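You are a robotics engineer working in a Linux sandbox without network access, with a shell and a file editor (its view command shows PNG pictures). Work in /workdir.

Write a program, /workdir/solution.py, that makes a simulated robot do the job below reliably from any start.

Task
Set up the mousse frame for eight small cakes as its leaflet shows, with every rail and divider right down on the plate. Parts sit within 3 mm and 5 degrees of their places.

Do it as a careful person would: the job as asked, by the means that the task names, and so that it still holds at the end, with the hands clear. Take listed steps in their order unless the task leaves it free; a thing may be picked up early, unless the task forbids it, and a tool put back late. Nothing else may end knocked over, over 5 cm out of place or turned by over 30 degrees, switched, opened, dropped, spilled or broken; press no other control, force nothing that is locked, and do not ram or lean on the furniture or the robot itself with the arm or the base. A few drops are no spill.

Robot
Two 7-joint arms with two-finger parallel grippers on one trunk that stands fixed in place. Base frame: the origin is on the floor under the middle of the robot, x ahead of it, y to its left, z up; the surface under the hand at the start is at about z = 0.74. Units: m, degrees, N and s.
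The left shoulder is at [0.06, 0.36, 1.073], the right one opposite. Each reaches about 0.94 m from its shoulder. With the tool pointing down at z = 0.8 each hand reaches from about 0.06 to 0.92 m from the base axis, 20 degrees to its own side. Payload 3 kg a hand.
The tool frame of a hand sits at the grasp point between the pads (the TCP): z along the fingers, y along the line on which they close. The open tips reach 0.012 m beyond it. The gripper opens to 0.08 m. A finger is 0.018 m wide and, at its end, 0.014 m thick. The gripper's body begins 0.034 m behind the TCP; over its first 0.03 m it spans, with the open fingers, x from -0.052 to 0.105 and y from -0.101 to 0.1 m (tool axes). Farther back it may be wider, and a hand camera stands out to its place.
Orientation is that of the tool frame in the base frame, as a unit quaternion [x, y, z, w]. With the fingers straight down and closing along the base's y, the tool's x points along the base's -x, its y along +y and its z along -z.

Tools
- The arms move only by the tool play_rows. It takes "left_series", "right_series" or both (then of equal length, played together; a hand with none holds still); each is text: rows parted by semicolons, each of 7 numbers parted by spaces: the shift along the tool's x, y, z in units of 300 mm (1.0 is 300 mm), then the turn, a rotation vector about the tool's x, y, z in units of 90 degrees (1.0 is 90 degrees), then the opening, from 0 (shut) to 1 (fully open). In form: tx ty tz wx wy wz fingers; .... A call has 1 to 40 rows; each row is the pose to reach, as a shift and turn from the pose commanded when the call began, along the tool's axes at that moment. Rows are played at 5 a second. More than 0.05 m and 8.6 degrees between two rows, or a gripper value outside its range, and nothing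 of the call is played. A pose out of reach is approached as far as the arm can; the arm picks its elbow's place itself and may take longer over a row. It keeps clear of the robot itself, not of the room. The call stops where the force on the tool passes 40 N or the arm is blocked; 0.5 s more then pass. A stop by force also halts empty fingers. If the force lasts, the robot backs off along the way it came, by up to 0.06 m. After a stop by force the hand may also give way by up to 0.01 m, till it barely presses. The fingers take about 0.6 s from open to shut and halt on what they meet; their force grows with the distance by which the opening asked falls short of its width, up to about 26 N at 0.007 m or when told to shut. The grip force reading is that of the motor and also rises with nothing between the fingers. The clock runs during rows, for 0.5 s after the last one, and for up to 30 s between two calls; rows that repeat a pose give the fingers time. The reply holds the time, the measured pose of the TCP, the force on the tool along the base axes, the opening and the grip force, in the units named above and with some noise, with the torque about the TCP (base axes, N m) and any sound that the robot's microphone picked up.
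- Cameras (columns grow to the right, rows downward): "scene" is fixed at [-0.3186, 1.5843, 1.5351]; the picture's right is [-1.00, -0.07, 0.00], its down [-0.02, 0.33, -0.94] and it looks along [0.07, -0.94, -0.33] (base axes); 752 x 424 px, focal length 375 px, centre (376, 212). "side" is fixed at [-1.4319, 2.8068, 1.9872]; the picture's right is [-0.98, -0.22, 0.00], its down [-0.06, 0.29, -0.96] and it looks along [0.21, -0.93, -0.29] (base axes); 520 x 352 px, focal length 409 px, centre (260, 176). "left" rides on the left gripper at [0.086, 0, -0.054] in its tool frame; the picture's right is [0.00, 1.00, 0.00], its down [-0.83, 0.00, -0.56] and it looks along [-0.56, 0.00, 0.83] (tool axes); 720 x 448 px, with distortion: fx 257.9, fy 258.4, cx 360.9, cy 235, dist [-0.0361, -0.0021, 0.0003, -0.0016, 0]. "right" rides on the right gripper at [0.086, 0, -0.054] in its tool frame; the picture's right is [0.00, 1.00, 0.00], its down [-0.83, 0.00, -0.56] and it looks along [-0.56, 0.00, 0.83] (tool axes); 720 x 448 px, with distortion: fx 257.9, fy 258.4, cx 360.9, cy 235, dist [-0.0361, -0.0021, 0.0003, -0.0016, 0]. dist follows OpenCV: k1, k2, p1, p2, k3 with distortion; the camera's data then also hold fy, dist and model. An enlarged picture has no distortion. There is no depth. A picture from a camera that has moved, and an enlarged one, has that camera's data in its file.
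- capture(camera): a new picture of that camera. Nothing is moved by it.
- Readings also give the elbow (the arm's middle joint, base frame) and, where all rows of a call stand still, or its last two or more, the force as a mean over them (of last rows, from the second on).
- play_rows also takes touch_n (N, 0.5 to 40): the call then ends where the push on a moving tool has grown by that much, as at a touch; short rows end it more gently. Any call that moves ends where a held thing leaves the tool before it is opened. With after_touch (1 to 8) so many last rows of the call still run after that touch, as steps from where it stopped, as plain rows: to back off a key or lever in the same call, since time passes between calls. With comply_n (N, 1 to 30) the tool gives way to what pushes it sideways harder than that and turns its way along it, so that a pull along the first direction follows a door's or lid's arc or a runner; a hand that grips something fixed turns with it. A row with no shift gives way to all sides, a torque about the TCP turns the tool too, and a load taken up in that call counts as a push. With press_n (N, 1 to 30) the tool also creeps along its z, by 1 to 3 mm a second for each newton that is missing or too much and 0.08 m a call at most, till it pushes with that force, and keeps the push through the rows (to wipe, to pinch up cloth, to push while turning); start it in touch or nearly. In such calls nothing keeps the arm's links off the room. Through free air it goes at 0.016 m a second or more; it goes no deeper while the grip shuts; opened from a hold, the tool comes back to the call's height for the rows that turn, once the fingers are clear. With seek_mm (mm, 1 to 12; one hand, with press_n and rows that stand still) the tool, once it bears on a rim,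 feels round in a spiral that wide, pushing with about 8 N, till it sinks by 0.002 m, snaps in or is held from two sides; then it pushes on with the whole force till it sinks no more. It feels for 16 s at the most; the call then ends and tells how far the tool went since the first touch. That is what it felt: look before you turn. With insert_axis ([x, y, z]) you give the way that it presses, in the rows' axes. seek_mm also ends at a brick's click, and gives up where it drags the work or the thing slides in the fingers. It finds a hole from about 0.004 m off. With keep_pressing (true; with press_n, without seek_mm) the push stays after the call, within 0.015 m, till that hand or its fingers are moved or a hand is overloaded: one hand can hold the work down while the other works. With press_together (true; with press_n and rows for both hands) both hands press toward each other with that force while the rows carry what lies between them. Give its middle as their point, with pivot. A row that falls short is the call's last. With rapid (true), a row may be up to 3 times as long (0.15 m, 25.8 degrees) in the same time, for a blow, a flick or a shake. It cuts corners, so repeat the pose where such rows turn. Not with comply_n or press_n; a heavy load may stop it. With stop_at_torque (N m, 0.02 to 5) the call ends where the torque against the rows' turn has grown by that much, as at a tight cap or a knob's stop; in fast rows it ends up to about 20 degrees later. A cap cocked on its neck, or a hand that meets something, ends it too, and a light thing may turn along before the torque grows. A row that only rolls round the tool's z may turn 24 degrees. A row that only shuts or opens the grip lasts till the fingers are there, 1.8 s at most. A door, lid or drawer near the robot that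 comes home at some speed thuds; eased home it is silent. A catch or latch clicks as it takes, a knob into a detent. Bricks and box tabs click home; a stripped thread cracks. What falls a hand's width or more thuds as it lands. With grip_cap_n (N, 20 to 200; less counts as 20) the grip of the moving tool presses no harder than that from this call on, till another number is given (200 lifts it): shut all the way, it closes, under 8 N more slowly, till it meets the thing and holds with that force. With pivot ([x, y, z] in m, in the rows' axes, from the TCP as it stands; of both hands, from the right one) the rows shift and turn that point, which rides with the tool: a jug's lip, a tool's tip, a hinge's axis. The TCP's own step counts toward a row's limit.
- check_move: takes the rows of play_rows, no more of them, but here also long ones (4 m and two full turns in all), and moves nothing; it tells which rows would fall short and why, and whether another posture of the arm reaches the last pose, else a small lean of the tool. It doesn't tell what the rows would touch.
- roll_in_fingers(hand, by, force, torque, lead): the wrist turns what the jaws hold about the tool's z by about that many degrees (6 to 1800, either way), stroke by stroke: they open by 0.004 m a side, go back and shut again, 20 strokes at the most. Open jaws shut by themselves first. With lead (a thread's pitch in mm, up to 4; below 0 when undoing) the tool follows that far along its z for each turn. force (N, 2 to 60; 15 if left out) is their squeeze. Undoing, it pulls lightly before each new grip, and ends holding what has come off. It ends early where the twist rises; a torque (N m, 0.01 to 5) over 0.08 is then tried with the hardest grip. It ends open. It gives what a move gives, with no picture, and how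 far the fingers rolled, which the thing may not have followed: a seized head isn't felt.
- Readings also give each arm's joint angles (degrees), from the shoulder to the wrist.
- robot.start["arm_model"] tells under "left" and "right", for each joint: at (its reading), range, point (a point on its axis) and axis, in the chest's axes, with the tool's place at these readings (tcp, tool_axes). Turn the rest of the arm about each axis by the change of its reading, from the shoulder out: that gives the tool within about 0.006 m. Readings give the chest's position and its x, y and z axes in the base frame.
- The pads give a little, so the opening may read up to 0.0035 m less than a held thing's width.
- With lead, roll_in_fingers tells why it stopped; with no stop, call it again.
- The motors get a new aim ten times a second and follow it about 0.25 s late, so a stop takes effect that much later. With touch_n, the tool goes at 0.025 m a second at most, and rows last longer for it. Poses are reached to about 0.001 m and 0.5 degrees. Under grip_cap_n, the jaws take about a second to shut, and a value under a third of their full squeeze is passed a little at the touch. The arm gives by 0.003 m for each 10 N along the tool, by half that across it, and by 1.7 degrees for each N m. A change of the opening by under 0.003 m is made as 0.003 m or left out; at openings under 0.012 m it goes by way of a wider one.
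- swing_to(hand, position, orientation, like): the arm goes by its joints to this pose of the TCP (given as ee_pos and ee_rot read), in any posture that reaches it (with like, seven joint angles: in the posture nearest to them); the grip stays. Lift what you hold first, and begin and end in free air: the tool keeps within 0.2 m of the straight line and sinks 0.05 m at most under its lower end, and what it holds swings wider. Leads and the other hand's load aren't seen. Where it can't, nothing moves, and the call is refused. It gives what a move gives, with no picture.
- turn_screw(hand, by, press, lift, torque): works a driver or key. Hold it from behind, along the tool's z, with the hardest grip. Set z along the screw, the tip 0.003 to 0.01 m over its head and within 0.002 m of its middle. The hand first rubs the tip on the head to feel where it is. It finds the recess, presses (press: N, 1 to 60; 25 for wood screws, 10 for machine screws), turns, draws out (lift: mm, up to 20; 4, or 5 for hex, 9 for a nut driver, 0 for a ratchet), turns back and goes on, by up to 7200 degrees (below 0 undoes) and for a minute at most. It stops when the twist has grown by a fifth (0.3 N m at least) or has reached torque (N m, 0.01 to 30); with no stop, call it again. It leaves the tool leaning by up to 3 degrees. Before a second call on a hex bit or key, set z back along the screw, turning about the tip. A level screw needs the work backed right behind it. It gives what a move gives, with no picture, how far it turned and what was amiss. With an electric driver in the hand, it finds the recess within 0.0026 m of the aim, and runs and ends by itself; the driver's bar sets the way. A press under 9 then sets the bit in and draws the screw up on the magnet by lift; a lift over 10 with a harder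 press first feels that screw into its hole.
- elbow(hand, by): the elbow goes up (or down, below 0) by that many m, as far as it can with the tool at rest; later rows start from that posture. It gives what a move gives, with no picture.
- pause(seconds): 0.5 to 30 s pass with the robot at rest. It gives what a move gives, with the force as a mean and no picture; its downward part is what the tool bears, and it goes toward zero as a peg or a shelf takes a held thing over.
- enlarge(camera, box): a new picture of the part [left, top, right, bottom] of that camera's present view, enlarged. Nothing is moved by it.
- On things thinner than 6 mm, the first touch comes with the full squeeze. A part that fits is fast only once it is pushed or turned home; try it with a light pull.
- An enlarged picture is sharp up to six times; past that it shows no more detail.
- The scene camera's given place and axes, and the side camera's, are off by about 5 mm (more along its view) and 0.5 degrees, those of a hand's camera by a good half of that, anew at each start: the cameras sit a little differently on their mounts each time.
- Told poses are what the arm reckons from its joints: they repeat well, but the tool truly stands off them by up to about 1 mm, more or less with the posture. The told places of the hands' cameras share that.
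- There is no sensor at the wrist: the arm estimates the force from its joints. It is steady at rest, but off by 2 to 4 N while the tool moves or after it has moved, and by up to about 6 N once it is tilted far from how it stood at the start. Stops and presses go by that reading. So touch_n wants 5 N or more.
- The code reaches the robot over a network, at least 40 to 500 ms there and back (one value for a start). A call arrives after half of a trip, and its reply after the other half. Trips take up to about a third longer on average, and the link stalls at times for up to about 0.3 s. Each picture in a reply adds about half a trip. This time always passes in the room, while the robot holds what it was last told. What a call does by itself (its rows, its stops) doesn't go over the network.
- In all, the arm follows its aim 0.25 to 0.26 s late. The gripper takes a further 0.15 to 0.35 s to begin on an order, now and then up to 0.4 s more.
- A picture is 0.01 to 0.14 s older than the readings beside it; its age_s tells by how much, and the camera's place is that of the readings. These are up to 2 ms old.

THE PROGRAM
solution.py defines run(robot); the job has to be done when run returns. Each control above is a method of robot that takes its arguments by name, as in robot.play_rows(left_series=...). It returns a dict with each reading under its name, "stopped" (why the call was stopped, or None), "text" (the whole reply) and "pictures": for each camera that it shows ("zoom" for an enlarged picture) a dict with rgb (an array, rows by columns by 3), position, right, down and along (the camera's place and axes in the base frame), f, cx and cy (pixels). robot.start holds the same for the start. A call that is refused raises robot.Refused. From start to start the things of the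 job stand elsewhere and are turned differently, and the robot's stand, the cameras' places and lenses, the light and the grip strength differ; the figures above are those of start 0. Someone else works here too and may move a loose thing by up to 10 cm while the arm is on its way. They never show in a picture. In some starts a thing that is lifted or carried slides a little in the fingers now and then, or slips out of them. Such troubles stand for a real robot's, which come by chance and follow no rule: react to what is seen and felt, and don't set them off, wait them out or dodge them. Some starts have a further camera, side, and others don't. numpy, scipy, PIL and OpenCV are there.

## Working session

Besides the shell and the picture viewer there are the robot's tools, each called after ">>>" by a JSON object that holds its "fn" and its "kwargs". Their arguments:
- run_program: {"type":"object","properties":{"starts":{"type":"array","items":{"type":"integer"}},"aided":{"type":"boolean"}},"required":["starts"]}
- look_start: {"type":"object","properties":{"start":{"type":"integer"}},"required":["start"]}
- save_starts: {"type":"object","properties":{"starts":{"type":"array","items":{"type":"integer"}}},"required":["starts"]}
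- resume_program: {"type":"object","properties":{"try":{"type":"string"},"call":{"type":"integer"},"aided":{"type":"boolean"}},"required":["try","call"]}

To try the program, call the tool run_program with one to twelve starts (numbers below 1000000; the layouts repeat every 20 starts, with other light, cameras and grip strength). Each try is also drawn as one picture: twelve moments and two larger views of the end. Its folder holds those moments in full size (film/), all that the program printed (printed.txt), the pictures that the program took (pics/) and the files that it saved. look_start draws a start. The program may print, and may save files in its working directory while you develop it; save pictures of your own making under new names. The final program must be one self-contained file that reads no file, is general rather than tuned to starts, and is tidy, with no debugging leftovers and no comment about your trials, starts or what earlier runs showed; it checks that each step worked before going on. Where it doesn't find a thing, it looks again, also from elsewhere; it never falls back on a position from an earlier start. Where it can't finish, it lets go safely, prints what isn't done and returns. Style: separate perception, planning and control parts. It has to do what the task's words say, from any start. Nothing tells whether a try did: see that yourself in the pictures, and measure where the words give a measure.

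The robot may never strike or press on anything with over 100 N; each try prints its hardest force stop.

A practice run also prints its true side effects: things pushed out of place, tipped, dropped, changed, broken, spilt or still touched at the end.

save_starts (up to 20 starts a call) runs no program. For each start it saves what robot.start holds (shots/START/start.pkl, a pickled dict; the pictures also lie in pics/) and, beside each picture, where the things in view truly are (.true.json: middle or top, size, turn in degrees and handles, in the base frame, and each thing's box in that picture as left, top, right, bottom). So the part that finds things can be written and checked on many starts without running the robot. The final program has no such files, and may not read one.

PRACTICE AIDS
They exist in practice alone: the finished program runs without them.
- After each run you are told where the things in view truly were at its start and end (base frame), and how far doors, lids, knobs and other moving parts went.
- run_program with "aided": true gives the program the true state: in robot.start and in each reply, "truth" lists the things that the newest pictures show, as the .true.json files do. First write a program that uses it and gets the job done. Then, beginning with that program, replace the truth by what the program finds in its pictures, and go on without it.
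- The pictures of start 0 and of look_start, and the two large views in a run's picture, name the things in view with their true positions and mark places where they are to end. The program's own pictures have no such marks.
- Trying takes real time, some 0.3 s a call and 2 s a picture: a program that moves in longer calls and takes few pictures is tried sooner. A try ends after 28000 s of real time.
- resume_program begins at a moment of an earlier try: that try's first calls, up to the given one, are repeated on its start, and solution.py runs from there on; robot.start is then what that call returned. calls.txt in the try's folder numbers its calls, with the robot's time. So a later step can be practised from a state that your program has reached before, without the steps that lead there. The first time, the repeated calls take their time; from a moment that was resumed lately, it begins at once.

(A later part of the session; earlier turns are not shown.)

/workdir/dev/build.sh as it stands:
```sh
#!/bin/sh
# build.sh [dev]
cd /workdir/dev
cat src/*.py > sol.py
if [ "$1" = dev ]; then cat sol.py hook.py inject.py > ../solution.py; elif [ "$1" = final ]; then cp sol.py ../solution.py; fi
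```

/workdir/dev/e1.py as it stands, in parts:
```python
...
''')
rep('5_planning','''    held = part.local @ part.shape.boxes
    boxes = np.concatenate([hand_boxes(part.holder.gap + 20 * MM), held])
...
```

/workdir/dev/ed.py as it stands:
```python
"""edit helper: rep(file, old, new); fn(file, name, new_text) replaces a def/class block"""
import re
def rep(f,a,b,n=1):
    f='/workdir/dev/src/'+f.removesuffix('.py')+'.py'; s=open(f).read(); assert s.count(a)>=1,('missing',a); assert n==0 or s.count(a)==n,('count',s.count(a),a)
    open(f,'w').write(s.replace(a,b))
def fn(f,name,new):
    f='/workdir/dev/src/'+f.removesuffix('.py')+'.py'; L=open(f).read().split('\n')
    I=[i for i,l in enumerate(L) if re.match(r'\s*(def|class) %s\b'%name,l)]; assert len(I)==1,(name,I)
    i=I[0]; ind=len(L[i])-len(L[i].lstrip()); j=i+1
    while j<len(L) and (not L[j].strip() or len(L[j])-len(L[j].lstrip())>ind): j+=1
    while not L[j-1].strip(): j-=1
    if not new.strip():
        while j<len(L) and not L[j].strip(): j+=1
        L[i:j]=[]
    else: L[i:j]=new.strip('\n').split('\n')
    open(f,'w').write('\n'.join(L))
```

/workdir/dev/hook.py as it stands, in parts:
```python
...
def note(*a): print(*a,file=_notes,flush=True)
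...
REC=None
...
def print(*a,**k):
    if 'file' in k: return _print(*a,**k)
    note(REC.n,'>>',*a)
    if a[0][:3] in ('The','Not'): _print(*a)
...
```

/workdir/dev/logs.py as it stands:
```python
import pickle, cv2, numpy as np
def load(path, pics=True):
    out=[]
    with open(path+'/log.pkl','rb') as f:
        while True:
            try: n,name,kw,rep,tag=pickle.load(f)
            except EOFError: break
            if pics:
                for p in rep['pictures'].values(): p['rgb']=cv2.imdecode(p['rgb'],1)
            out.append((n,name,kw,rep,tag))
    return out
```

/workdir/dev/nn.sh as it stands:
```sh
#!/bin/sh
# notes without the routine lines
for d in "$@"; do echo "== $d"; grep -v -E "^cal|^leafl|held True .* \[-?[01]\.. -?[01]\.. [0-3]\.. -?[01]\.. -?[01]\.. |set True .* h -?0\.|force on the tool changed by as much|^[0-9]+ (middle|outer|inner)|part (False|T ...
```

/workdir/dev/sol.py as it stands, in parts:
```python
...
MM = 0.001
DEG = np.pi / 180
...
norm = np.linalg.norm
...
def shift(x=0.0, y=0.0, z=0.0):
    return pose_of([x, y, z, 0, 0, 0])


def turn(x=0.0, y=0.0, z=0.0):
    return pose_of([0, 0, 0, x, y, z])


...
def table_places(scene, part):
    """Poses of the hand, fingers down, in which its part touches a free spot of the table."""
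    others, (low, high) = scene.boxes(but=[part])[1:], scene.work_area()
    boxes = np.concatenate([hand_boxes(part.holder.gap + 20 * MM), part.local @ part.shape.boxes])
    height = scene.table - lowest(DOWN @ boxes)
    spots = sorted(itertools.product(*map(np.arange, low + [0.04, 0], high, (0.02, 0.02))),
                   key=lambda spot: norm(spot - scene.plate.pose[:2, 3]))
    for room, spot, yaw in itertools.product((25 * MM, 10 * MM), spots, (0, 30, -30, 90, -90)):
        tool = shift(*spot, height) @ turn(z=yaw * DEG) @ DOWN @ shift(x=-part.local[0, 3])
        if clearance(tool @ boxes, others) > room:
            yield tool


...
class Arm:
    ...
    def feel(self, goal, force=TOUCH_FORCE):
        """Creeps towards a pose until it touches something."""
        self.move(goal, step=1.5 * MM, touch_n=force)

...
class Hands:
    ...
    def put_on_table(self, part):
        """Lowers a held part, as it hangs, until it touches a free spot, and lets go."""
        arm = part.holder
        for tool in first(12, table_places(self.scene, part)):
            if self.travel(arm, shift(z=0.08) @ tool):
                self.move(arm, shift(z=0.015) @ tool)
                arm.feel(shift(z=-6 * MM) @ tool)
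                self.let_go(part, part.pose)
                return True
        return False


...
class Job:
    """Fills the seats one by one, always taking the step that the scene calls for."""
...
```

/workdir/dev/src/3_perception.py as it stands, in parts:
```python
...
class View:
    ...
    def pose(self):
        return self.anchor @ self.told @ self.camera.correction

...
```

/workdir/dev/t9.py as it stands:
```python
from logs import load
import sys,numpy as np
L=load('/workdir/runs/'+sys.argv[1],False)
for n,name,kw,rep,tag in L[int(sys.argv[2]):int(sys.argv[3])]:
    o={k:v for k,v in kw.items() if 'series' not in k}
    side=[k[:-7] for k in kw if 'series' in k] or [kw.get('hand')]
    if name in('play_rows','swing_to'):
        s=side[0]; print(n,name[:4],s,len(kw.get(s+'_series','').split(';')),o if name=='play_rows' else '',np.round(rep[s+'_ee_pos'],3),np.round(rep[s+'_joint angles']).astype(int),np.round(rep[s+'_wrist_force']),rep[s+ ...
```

```bash
cd /workdir/dev; python t9.py 020_start53 62 72 | cut -c1-220; python t9.py 020_start56 507 518 | cut -c1-220; python t9.py 020_start54 335 357 | cut -c1-200; python - <<'E'
from logs import load
for r,n in (('020_start53',67),('020_start56',514)):
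    L=load('/workdir/runs/'+r,False); t=L[n][3]['text']; print(r,[l for l in t.split('\n') if not l.startswith(('left_','right_','chest'))])
L=load('/workdir/runs/020_start54',False)
for n in range(300,360):
    T=[(list(t['centre']),t['yaw']) for t in L[n][3].get('truth',[]) if 'short' in t['name']]
    if T: print(n,T,end=' ')
E
sed -n '/^ *15[0-9] /,/^ *190 /p' ../runs/020_start53/notes.txt | cut -c1-130
```

```text
62 play left 12 {} [0.531 0.064 0.899] [ 25  24   6 111   4  63  16] [-1.  0.  0.] 0.0796  
65 play left 10 {} [0.449 0.4   1.06 ] [  8 -28 -13 147  -7  60   0] [1. 0. 2.] 0.0796  
67 play right 16 {} [0.564 0.125 0.802] [ 33  48  12  90 -13  44  56] [2. 1. 0.] 0.05  
69 play right 17 {} [ 0.454 -0.4    1.059] [  3 -26  -8 147  -4  59  -3] [ 3.  2. -0.] 0.05  
70 swin right 1  [ 0.451 -0.4    1.06 ] [  2 -27  -8 147  -4  59  -2] [3. 3. 0.] 0.05  
508 play right 20 {} [ 0.45  -0.4    1.061] [-130   42  130  145  -34   69   22] [-0.  2.  0.] 0.0195  
509 swin right 1  [ 0.45  -0.4    1.061] [ -6 -27   0 148   0  59  -6] [2. 1. 1.] 0.0195  
511 play right 9 {} [ 0.337 -0.33   0.825] [ 35  -7 -35 174 -30  18  63] [ 0. -0.  0.] 0.0165  
514 play right 1 {} [ 0.336 -0.334  0.816] [ 64  -7 -70 174 -43  13  69] [-0.  0.  1.] 0.0165  SHORT
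515 play right 9 {} [ 0.45  -0.4    1.061] [ 59 -50 -56 144 -41  75  28] [-1.  1.  0.] 0.0165  
516 swin right 1  [ 0.45  -0.4    1.061] [ -5 -27   0 147   0  59  -6] [ 0. -0.  2.] 0.0165  
336 play right 9 {} [ 0.45  -0.398  1.059] [-56 -38  46 146  29  66 -30] [-1. -1.  2.] 0.0799  
337 swin right 1  [ 0.449 -0.4    1.059] [ -6 -27   0 148   0  59  -6] [-3. -0.  0.] 0.0799  
339 play right 9 {} [ 0.531 -0.25   0.824] [  4  17   9 141  11  21   4] [-2. -1.  2.] 0.0167  
342 play right 3 {} [ 0.532 -0.241  0.826] [ 13  17   1 140  -2  23  18] [-0. -0.  2.] 0.0167  
345 play right 1 {} [ 0.532 -0.243  0.81 ] [ 10  19   3 140   2  21  14] [-1.  0.  1.] 0.0167  
346 play right 4 {'touch_n': 8} [ 0.532 -0.241  0.776] [ 11  25   3 138   2  16  15] [-1.  1.  2.] 0.0167  
347 play right 1 {'grip_cap_n': 20} [ 0.532 -0.241  0.776] [ 11  25   3 138   2  16  15] [-1.  1.  2.] 0.0038  
348 play right 4 {} [ 0.532 -0.241  0.841] [ 10  14   3 140   2  25  15] [-2.  2.  0.] 0.0038  
351 play left 15 {} [0.449 0.4   1.059] [-10 -27   4 148   2  59  -7] [ 1.  0. -1.] 0.0198  
353 play right 14 {} [0.434 0.026 0.842] [ 22  22  22 130 -16  31 -28] [-0.  0. -0.] 0.0038  
020_start53 ['time_s: 104.2', "right joints allow a turn about the tool's z of: [90.0, -290.0]"]
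020_start56 ['time_s: 964.6', "right hand out of reach, approached as far as the arm can: row 1 (row 1: the arm would meet the robot's body; short by 0.005 m and 2.0 degrees)", "right joints allow a turn about the tool's z of: [50.0, 0.0]", 'stops so far: 2, the hardest at 40 N']
300 [([0.531, -0.277, 0.749], -92.0)] 301 [([0.531, -0.277, 0.749], -92.0)] 302 [([0.531, -0.277, 0.749], -92.0)] 303 [([0.531, -0.277, 0.749], -92.0)] 304 [([0.531, -0.277, 0.749], -92.0)] 305 [([0.531, -0.277, 0.749], -92.0)] 306 [([0.531, -0.277, 0.749], -92.0)] 307 [([0.531, -0.277, 0.749], -92.0)] 308 [([0.531, -0.277, 0.749], -92.0)] 309 [([0.531, -0.277, 0.749], -92.0)] 310 [([0.531, -0.277, 0.749], -92.0)] 311 [([0.531, -0.277, 0.749], -92.0)] 312 [([0.531, -0.277, 0.749], -92.0)] 313 [([0.531, -0.277, 0.749], -92.0)] 314 [([0.531, -0.277, 0.749], -92.0)] 315 [([0.531, -0.277, 0.749], -92.0)] 316 [([0.531, -0.277, 0.749], -92.0)] 317 [([0.531, -0.277, 0.749], -92.0)] 318 [([0.531, -0.277, 0.749], -92.0)] 319 [([0.531, -0.277, 0.749], -92.0)] 320 [([0.531, -0.277, 0.749], -92.0)] 321 [([0.531, -0.277, 0.749], -92.0)] 322 [([0.531, -0.277, 0.749], -92.0)] 323 [([0.531, -0.277, 0.749], -92.0)] 324 [([0.531, -0.277, 0.749], -92.0)] 325 [([0.531, -0.277, 0.749], -92.0)] 326 [([0.531, -0.277, 0.749], -92.0)] 327 [([0.531, -0.277, 0.749], -92.0)] 328 [([0.531, -0.277, 0.749], -92.0)] 329 [([0.531, -0.277, 0.749], -92.0)] 330 [([0.531, -0.277, 0.749], -92.0)] 331 [([0.531, -0.277, 0.749], -92.0)] 332 [([0.531, -0.277, 0.749], -92.0)] 333 [([0.531, -0.277, 0.749], -92.0)] 334 [([0.531, -0.277, 0.749], -92.0)] 335 [([0.531, -0.277, 0.749], -92.0)] 336 [([0.531, -0.277, 0.749], -92.0)] 337 [([0.531, -0.277, 0.749], -92.0)] 338 [([0.531, -0.277, 0.749], -92.0)] 339 [([0.531, -0.277, 0.749], -92.0)]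 340 [([0.531, -0.277, 0.749], -92.0)] 341 [([0.531, -0.277, 0.749], -92.0)] 342 [([0.531, -0.277, 0.749], -92.0)] 343 [([0.531, -0.277, 0.749], -92.0)] 344 [([0.531, -0.277, 0.749], -92.0)] 345 [([0.531, -0.277, 0.749], -92.0)] 346 [([0.531, -0.277, 0.749], -92.0)] 347 [([0.531, -0.277, 0.749], -92.0)] 348 [([0.531, -0.277, 0.749], -92.0)] 349 [([0.531, -0.277, 0.749], -92.0)] 350 [([0.531, -0.277, 0.749], -92.0)] 351 [([0.531, -0.277, 0.749], -92.0)] 352 [([0.531, -0.277, 0.749], -92.0)] 353 [([0.531, -0.277, 0.749], -92.0)] 354 [([0.531, -0.277, 0.749], -92.0)] 355 [([0.531, -0.277, 0.749], -92.0)] 356 [([0.531, -0.277, 0.749], -92.0)] 357 [([0.531, -0.277, 0.749], -92.0)] 358 [([0.531, -0.277, 0.749], -92.0)] 359 [([0.531, -0.277, 0.749], -92.0)]   158 INDUCED DROP 10/12
158 >> outer rail: the rail slipped out of the fingers
  167 loose True 0.53/729 [426.0 -77.1 779.6] yaw 138 tilt 5 T[1.0 -0.1 -0.4] tilt 5
  171 stop 12 (left hand): the force on the tool changed by as much as 
  172 press 
  176 set True 0.70/417 [0.4 0.9 10.8 -0.1 5.1 -0.7] h 21.5 T[0.6 0.8 -0.1] tilt 5
  180 stop 12 (left hand): the force on the tool changed by as much as 
  181 press 
  183 set True 0.70/416 [-0.3 1.0 10.9 -0.1 5.1 -0.7] h 21.6 T[1.2 0.4 -0.0] tilt 5
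  187 stop 13 (left hand): the force on the tool changed by as much as 
  188 press 
  190 set True 0.70/416 [-0.5 1.1 10.9 -0.5 5.1 -0.7] h 21.6 T[1.2 0.8 -0.2] tilt 5
```

```bash
cd /workdir/dev; python - <<'E'
from ed import rep, fn
rep('6_control','''        """Lowers a held part, as it hangs, until it touches a free spot, and lets go."""''','''        """Lowers a held part, as it hangs, onto a free spot of the table and lets go."""''')
rep('6_control','''                arm.feel(shift(z=-6 * MM) @ tool)
                self.let_go''','''                arm.feel(shift(z=1.5 * MM) @ tool)
                self.let_go''')
rep('5_planning','''                   key=lambda spot: norm(spot - scene.plate.pose[:2, 3]))
''','''                   key=lambda spot: norm(spot - scene.plate.pose[:2, 3]) + max(0, 0.4 - spot[0]))
''')
open('inject_belief.py','w').write('''

# ---- the belief about plate and racks is shifted, development only
_brng=np.random.default_rng(5); _bn=collections.Counter()
def _jolt(thing,name):
    a=_brng.uniform(0,2*np.pi); d=_brng.uniform(0.03,0.10); y=_brng.uniform(-15,15)*DEG
    thing.local=shift(d*np.cos(a),d*np.sin(a))@thing.local@turn(z=y); note('  %d INDUCED BELIEF'%REC.n,name,round(d,3),round(a/DEG))
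_pu=Job.pick_up
def pick_up(s,part,seat):
    if part.holder in s.scene.racks.values() and not _bn[seat,'r'] and _brng.random()<0.6: _jolt(part.holder,'rack')
    _bn[seat,'r']=1
    return _pu(s,part,seat)
Job.pick_up=pick_up
_in=Job.insert
def insert(s,part,seat):
    if not _bn[seat,'p'] and _brng.random()<0.6: _jolt(s.scene.plate,'plate')
    _bn[seat,'p']=1
    return _in(s,part,seat)
Job.insert=insert
''')
E
cp inject_belief.py inject.py; ./build.sh dev
```

```text
(no output)
```

>>> {"fn": "run_program", "kwargs": {"starts": [57,58,59,60], "aided": true}}

```text
start 57: the program ran to its end; ended at 346 s after 270 calls; force stops 0; side effects: none; picture: runs/021_start57/film.png
truly, at the start (base frame, m): mousse frame plate middle [0.558, 0.021, 0.754], turned -180.0 degrees; long silver rail middle [0.6, 0.244, 0.766], turned -30.0 degrees; long silver rail middle [0.582, 0.213, 0.766], turned -30.0 degrees; long silver rail middle [0.564, 0.182, 0.766], turned -30.0 degrees; teal divider middle [0.48, -0.175, 0.766], turned -24.0 degrees; teal divider middle [0.465, -0.208, 0.766], turned -24.0 degrees; teal divider middle [0.45, -0.241, 0.766], turned -24.0 degrees; teal divider middle [0.435, -0.274, 0.766], turned -24.0 degrees; teal divider middle [0.42, -0.306, 0.766], turned -24.0 degrees; short drying rack middle [0.45, -0.241, 0.749], turned -114.0 degrees; long drying rack middle [0.582, 0.213, 0.749], turned -120.0 degrees; blue bridge bar middle [0.575, -0.53, 0.744], turned -90.0 degrees; red knob middle [0.64, -0.55, 0.754], turned 90.0 degrees; strainer disc middle [0.46, -0.55, 0.752], turned -90.0 degrees
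truly, at the end (base frame, m): mousse frame plate middle [0.558, 0.021, 0.754], turned -180.0 degrees; long silver rail middle [0.557, 0.073, 0.769], turned 0.0 degrees; long silver rail middle [0.558, -0.031, 0.769], turned 0.0 degrees; long silver rail middle [0.558, 0.021, 0.769], turned 0.0 degrees; teal divider middle [0.558, 0.021, 0.769], turned 90.0 degrees; teal divider middle [0.606, 0.021, 0.769], turned 90.0 degrees; teal divider middle [0.51, 0.02, 0.769], turned 91.0 degrees; teal divider middle [0.654, 0.021, 0.769], turned 91.0 degrees; teal divider middle [0.462, 0.02, 0.769], turned 91.0 degrees; strainer disc middle [0.46, -0.55, 0.752], turned -90.0 degrees; short drying rack middle [0.45, -0.242, 0.749], turned -114.0 degrees; blue bridge bar middle [0.575, -0.53, 0.744], turned -90.0 degrees; red knob middle [0.64, -0.55, 0.754], turned 90.0 degrees; long drying rack middle [0.582, 0.213, 0.749], turned -120.0 degrees; glaze depositor middle [0.505, -0.74, 0.842], turned -90.0 degrees
The frame is set up.

start 58: the program ran to its end; ended at 289 s after 258 calls; force stops 0; side effects: none; picture: runs/021_start58/film.png
truly, at the start (base frame, m): mousse frame plate middle [0.546, 0.022, 0.754], turned 127.0 degrees; long silver rail middle [0.628, 0.33, 0.766], turned -18.0 degrees; long silver rail middle [0.617, 0.296, 0.766], turned -18.0 degrees; long silver rail middle [0.606, 0.261, 0.766], turned -18.0 degrees; teal divider middle [0.479, -0.196, 0.766], turned 16.0 degrees; teal divider middle [0.489, -0.23, 0.766], turned 16.0 degrees; teal divider middle [0.499, -0.265, 0.766], turned 16.0 degrees; teal divider middle [0.509, -0.3, 0.766], turned 16.0 degrees; teal divider middle [0.518, -0.334, 0.766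], turned 16.0 degrees; short drying rack middle [0.499, -0.265, 0.749], turned -74.0 degrees; long drying rack middle [0.617, 0.296, 0.749], turned -108.0 degrees; frame leaflet middle [0.862, -0.028, 0.873], turned -76.0 degrees; strainer disc middle [0.51, -0.55, 0.752], turned -90.0 degrees; blue bridge bar middle [0.625, -0.53, 0.744], turned -90.0 degrees; red knob middle [0.69, -0.55, 0.754], turned 90.0 degrees
truly, at the end (base frame, m): mousse frame plate middle [0.546, 0.022, 0.754], turned 127.0 degrees; long silver rail middle [0.587, 0.053, 0.769], turned -53.0 degrees; long silver rail middle [0.504, -0.009, 0.769], turned -54.0 degrees; long silver rail middle [0.546, 0.022, 0.769], turned -53.0 degrees; teal divider middle [0.546, 0.022, 0.769], turned 36.0 degrees; teal divider middle [0.517, 0.061, 0.769], turned 37.0 degrees; teal divider middle [0.574, -0.016, 0.769], turned 37.0 degrees; teal divider middle [0.488, 0.099, 0.769], turned 37.0 degrees; teal divider middle [0.603, -0.055, 0.769], turned 37.0 degrees; short drying rack middle [0.498, -0.263, 0.749], turned -74.0 degrees; strainer disc middle [0.51, -0.55, 0.752], turned -90.0 degrees; long drying rack middle [0.617, 0.296, 0.749], turned -108.0 degrees; blue bridge bar middle [0.625, -0.53, 0.744], turned -90.0 degrees; red knob middle [0.69, -0.55, 0.754], turned 90.0 degrees; glaze depositor middle [0.555, -0.74, 0.842], turned -90.0 degrees
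The frame is set up.

start 59: the program ran to its end; ended at 362 s after 272 calls; force stops 0; side effects: none; picture: runs/021_start59/film.png
truly, at the start (base frame, m): mousse frame plate middle [0.595, 0.009, 0.754], turned 24.0 degrees; long silver rail middle [0.503, 0.274, 0.766], turned 26.0 degrees; long silver rail middle [0.519, 0.241, 0.766], turned 26.0 degrees; long silver rail middle [0.535, 0.209, 0.766], turned 26.0 degrees; teal divider middle [0.776, -0.095, 0.766], turned 10.0 degrees; teal divider middle [0.783, -0.13, 0.766], turned 10.0 degrees; teal divider middle [0.789, -0.166, 0.766], turned 10.0 degrees; teal divider middle [0.796, -0.201, 0.766], turned 10.0 degrees; teal divider middle [0.802, -0.236, 0.766], turned 10.0 degrees; long drying rack middle [0.519, 0.241, 0.749], turned -64.0 degrees; frame leaflet middle [0.885, 0.23, 0.873], turned -38.0 degrees; short drying rack middle [0.789, -0.166, 0.749], turned -80.0 degrees
truly, at the end (base frame, m): mousse frame plate middle [0.595, 0.009, 0.754], turned 24.0 degrees; long silver rail middle [0.574, 0.057, 0.769], turned 24.0 degrees; long silver rail middle [0.616, -0.038, 0.769], turned 24.0 degrees; long silver rail middle [0.595, 0.01, 0.769], turned 24.0 degrees; teal divider middle [0.595, 0.009, 0.769], turned 114.0 degrees; teal divider middle [0.552, -0.01, 0.769], turned 114.0 degrees; teal divider middle [0.64, 0.029, 0.769], turned 114.0 degrees; teal divider middle [0.508, -0.029, 0.769], turned 114.0 degrees; teal divider middle [0.683, 0.048, 0.769], turned 114.0 degrees; long drying rack middle [0.519, 0.242, 0.749], turned -64.0 degrees
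The frame is set up.

start 60: the program ran to its end; ended at 678 s after 463 calls; force stops 0; side effects: none; picture: runs/021_start60/film.png
truly, at the start (base frame, m): mousse frame plate middle [0.575, 0.051, 0.754], turned -155.0 degrees; long silver rail middle [0.535, 0.354, 0.766], turned -9.0 degrees; long silver rail middle [0.529, 0.319, 0.766], turned -9.0 degrees; long silver rail middle [0.524, 0.283, 0.766], turned -9.0 degrees; teal divider middle [0.638, -0.156, 0.766], turned 16.0 degrees; teal divider middle [0.648, -0.191, 0.766], turned 16.0 degrees; teal divider middle [0.658, -0.225, 0.766], turned 16.0 degrees; teal divider middle [0.668, -0.26, 0.766], turned 16.0 degrees; teal divider middle [0.678, -0.294, 0.766], turned 16.0 degrees; long drying rack middle [0.529, 0.319, 0.749], turned -99.0 degrees; frame leaflet middle [0.86, 0.136, 0.873], turned -85.0 degrees; short drying rack middle [0.658, -0.225, 0.749], turned -74.0 degrees; blue bridge bar middle [0.575, -0.48, 0.744], turned -90.0 degrees; strainer disc middle [0.46, -0.5, 0.752], turned -90.0 degrees; red knob middle [0.64, -0.5, 0.754], turned 90.0 degrees
truly, at the end (base frame, m): mousse frame plate middle [0.575, 0.051, 0.754], turned -155.0 degrees; long silver rail middle [0.553, 0.098, 0.769], turned 25.0 degrees; long silver rail middle [0.598, 0.004, 0.769], turned 25.0 degrees; long silver rail middle [0.576, 0.05, 0.769], turned 25.0 degrees; teal divider middle [0.575, 0.05, 0.769], turned -65.0 degrees; teal divider middle [0.619, 0.071, 0.769], turned -65.0 degrees; teal divider middle [0.532, 0.03, 0.769], turned -65.0 degrees; teal divider middle [0.662, 0.092, 0.769], turned -65.0 degrees; teal divider middle [0.489, 0.01, 0.769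], turned -65.0 degrees; strainer disc middle [0.46, -0.5, 0.752], turned -90.0 degrees; long drying rack middle [0.529, 0.318, 0.749], turned -99.0 degrees; blue bridge bar middle [0.575, -0.48, 0.744], turned -90.0 degrees; red knob middle [0.64, -0.5, 0.754], turned 90.0 degrees; glaze depositor middle [0.505, -0.69, 0.842], turned -90.0 degrees; short drying rack middle [0.658, -0.225, 0.749], turned -74.0 degrees
The frame is set up.
```

```bash
cd /workdir/dev; N=16 ./nn.sh 021_start57 021_start58 021_start59 | grep -v -E "held True|BELIEF" | cut -c1-120; grep -v -E "as much as|^cal|set True|held True|stand .* True" ../runs/021_start60/notes.txt | cut -c1-125 | head -70
```

```text
== 021_start57
64 >> outer rail: the rack was not where it had been
156 >> inner divider: the rack was not where it had been
== 021_start58
64 >> outer rail: the rack was not where it had been
153 >> inner divider: the rack was not where it had been
== 021_start59
64 >> outer rail: the rack was not where it had been
  116 let_down False
161 >> inner divider: the rack was not where it had been
leaflets ['[86.6 13.4 -85.2]', '[86.7 -72.9 -89.9]']
38 middle rail
59 outer rail
  59 INDUCED BELIEF rack 0.034 103
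62 >> outer rail: the rack was not where it had been
  70 stop 4 (left hand): the held thing left the tool; the commanded p
70 >> outer rail: the rail slipped out of the fingers
  79 loose True 0.58/770 [529.1 318.5 765.6] yaw -9 tilt 0 T[-0.9 0.5 -0.4] tilt 0
  83 grip left faces [0.0 0.0 2.0 0.1 -0.0 -0.0] open 16 head -9
  87 stop 4 (left hand): the held thing left the tool; the commanded p
87 >> outer rail: the rail slipped out of the fingers
  96 loose True 0.61/623 [530.8 334.9 762.4] yaw -9 tilt 78 T[-1.2 -0.1 -0.6] tilt 78
  96 pick_up False
  100 right hand would fall short: row 5, 6 (row 5: the arm is stretched; short by 0.034 m and 2.0 degrees; no clear
  106 drag True
  115 loose True 0.65/857 [528.1 311.3 759.6] yaw -10 tilt 91 T[-0.9 0.3 -0.4] tilt 90
  115 pick_up False
  118 right hand would fall short: row 5, 6 (row 5: the arm is stretched; short by 0.013 m and 1.0 degrees; no clear
  124 drag True
  133 loose True 0.65/858 [524.1 282.6 759.6] yaw 170 tilt 91 T[-0.9 0.6 -0.4] tilt 90
  137 right hand would fall short: row 6, 7 (row 6: the arm is stretched; short by 0.008 m and 1.0 degrees; no clear
  143 right hand would fall short: row 1 (row 1: the arm is stretched; short by 0.038 m and 0.0 degrees; no clear po
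  145 right hand would fall short: row 2, 3 (row 2: the arm is stretched; short by 0.036 m and 0.0 degrees; no clear
  146 right hand would fall short: row 2, 3 (row 2: the arm is stretched; short by 0.046 m and 0.0 degrees; no clear
  152 grip right pinch [-13.0 5.0 0.0 0.0 127.3 127.3] open 50 head -10
  171 take_over 
  171 INDUCED BELIEF plate 0.033 16
191 outer rail
  194 part False 0.34/150 T[-1.0 -1.6 -0.2] tilt 9
  199 INDUCED BELIEF plate 0.098 157
219 middle divider
222 >> middle divider: the rack was not where it had been
  230 INDUCED BELIEF plate 0.077 177
  236 left hand would fall short: row 4, 5 (row 4: joint 2, 4 at its end (1 is at the shoulder); short by 0.069 m an
  237 left hand would fall short: row 5, 6 (row 5: joint 2, 4 at its end (1 is at the shoulder); short by 0.031 m an
256 inner divider
  256 INDUCED BELIEF rack 0.092 98
259 >> inner divider: the rack was not where it had been
278 inner divider
  286 stop 4 (right hand): the held thing left the tool; the commanded 
286 >> inner divider: the divider slipped out of the fingers
  295 loose True 0.77/402 [658.2 -226.4 766.9] yaw 17 tilt 0 T[1.2 -1.4 0.9] tilt 0
  299 grip right faces [0.0 0.0 9.0 -0.1 -0.0 0.0] open 16 head 17
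  303 INDUCED BELIEF plate 0.091 322
  308 stand plate False 0.35/29
309 >> inner divider: the plate was not where it had been
326 outer divider
  334 INDUCED BELIEF plate 0.061 181
  337 left hand would fall short: row 5, 6 (row 5: joint 2, 4 at its end (1 is at the shoulder); short by 0.041 m an
354 outer divider
  354 INDUCED BELIEF rack 0.052 290
357 >> outer divider: the rack was not where it had been
  367 stop 10 (right hand): the held thing left the tool; the commanded
367 >> outer divider: the divider slipped out of the fingers
  376 loose True 0.76/427 [568.3 -110.6 743.6] yaw 174 tilt 90 T[1.3 -0.6 1.6] tilt 90
  376 pick_up False
  385 drag True
  396 loose True 0.76/423 [591.9 -92.4 744.1] yaw 173 tilt 91 T[0.9 -0.4 2.1] tilt 90
  400 grip right pinch [-36.0 11.5 0.0 0.0 127.3 127.3] open 50 head -7
  405 stop 4 (right hand): the held thing left the tool; the commanded 
406 >> outer divider: the divider slipped out of the fingers
  415 loose True 0.78/451 [596.4 -94.3 743.8] yaw 174 tilt 91 T[0.4 -1.3 1.8] tilt 90
  419 grip right pinch [-36.0 11.5 0.0 0.0 127.3 127.3] open 50 head -6
  438 take_over 
  460 inspect []
460 >> The frame is set up.
cpu 146
```

```bash
cd /workdir/dev; : > inject.py; ./build.sh final; cp -r src old/src_022; cd ..; python -c "import solution; print('ok')"; wc -l solution.py; grep -n -i -E "truth|open\(|pickle|debug|trial|start [0-9]|TODO|note\(|sleep|import " solution.py; grep -n "#" solution.py | grep -v -- "-----"; rm -rf __pycache__
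```

```text
ok
1898 solution.py
7:import collections
8:import contextlib
9:import copy
10:import itertools
12:import cv2
13:import numpy as np
14:from scipy.optimize import least_squares
15:from scipy.spatial import cKDTree
16:from scipy.spatial.transform import Rotation
25:# Geometry
135:# Models of the things and of the hand (figures in mm)
304:# Perception: pictures, and fitting shapes to them
713:# Perception: what stands where
899:# Planning
914:# ends holds the poses in which the hand has room to set the part into its seat.
1241:# Control: one arm, and both arms among the things
1313:            # The reckoned aim is drawn towards the readings only after moves in free air.
1551:# Looking about with the hands' cameras
1689:# The job
```

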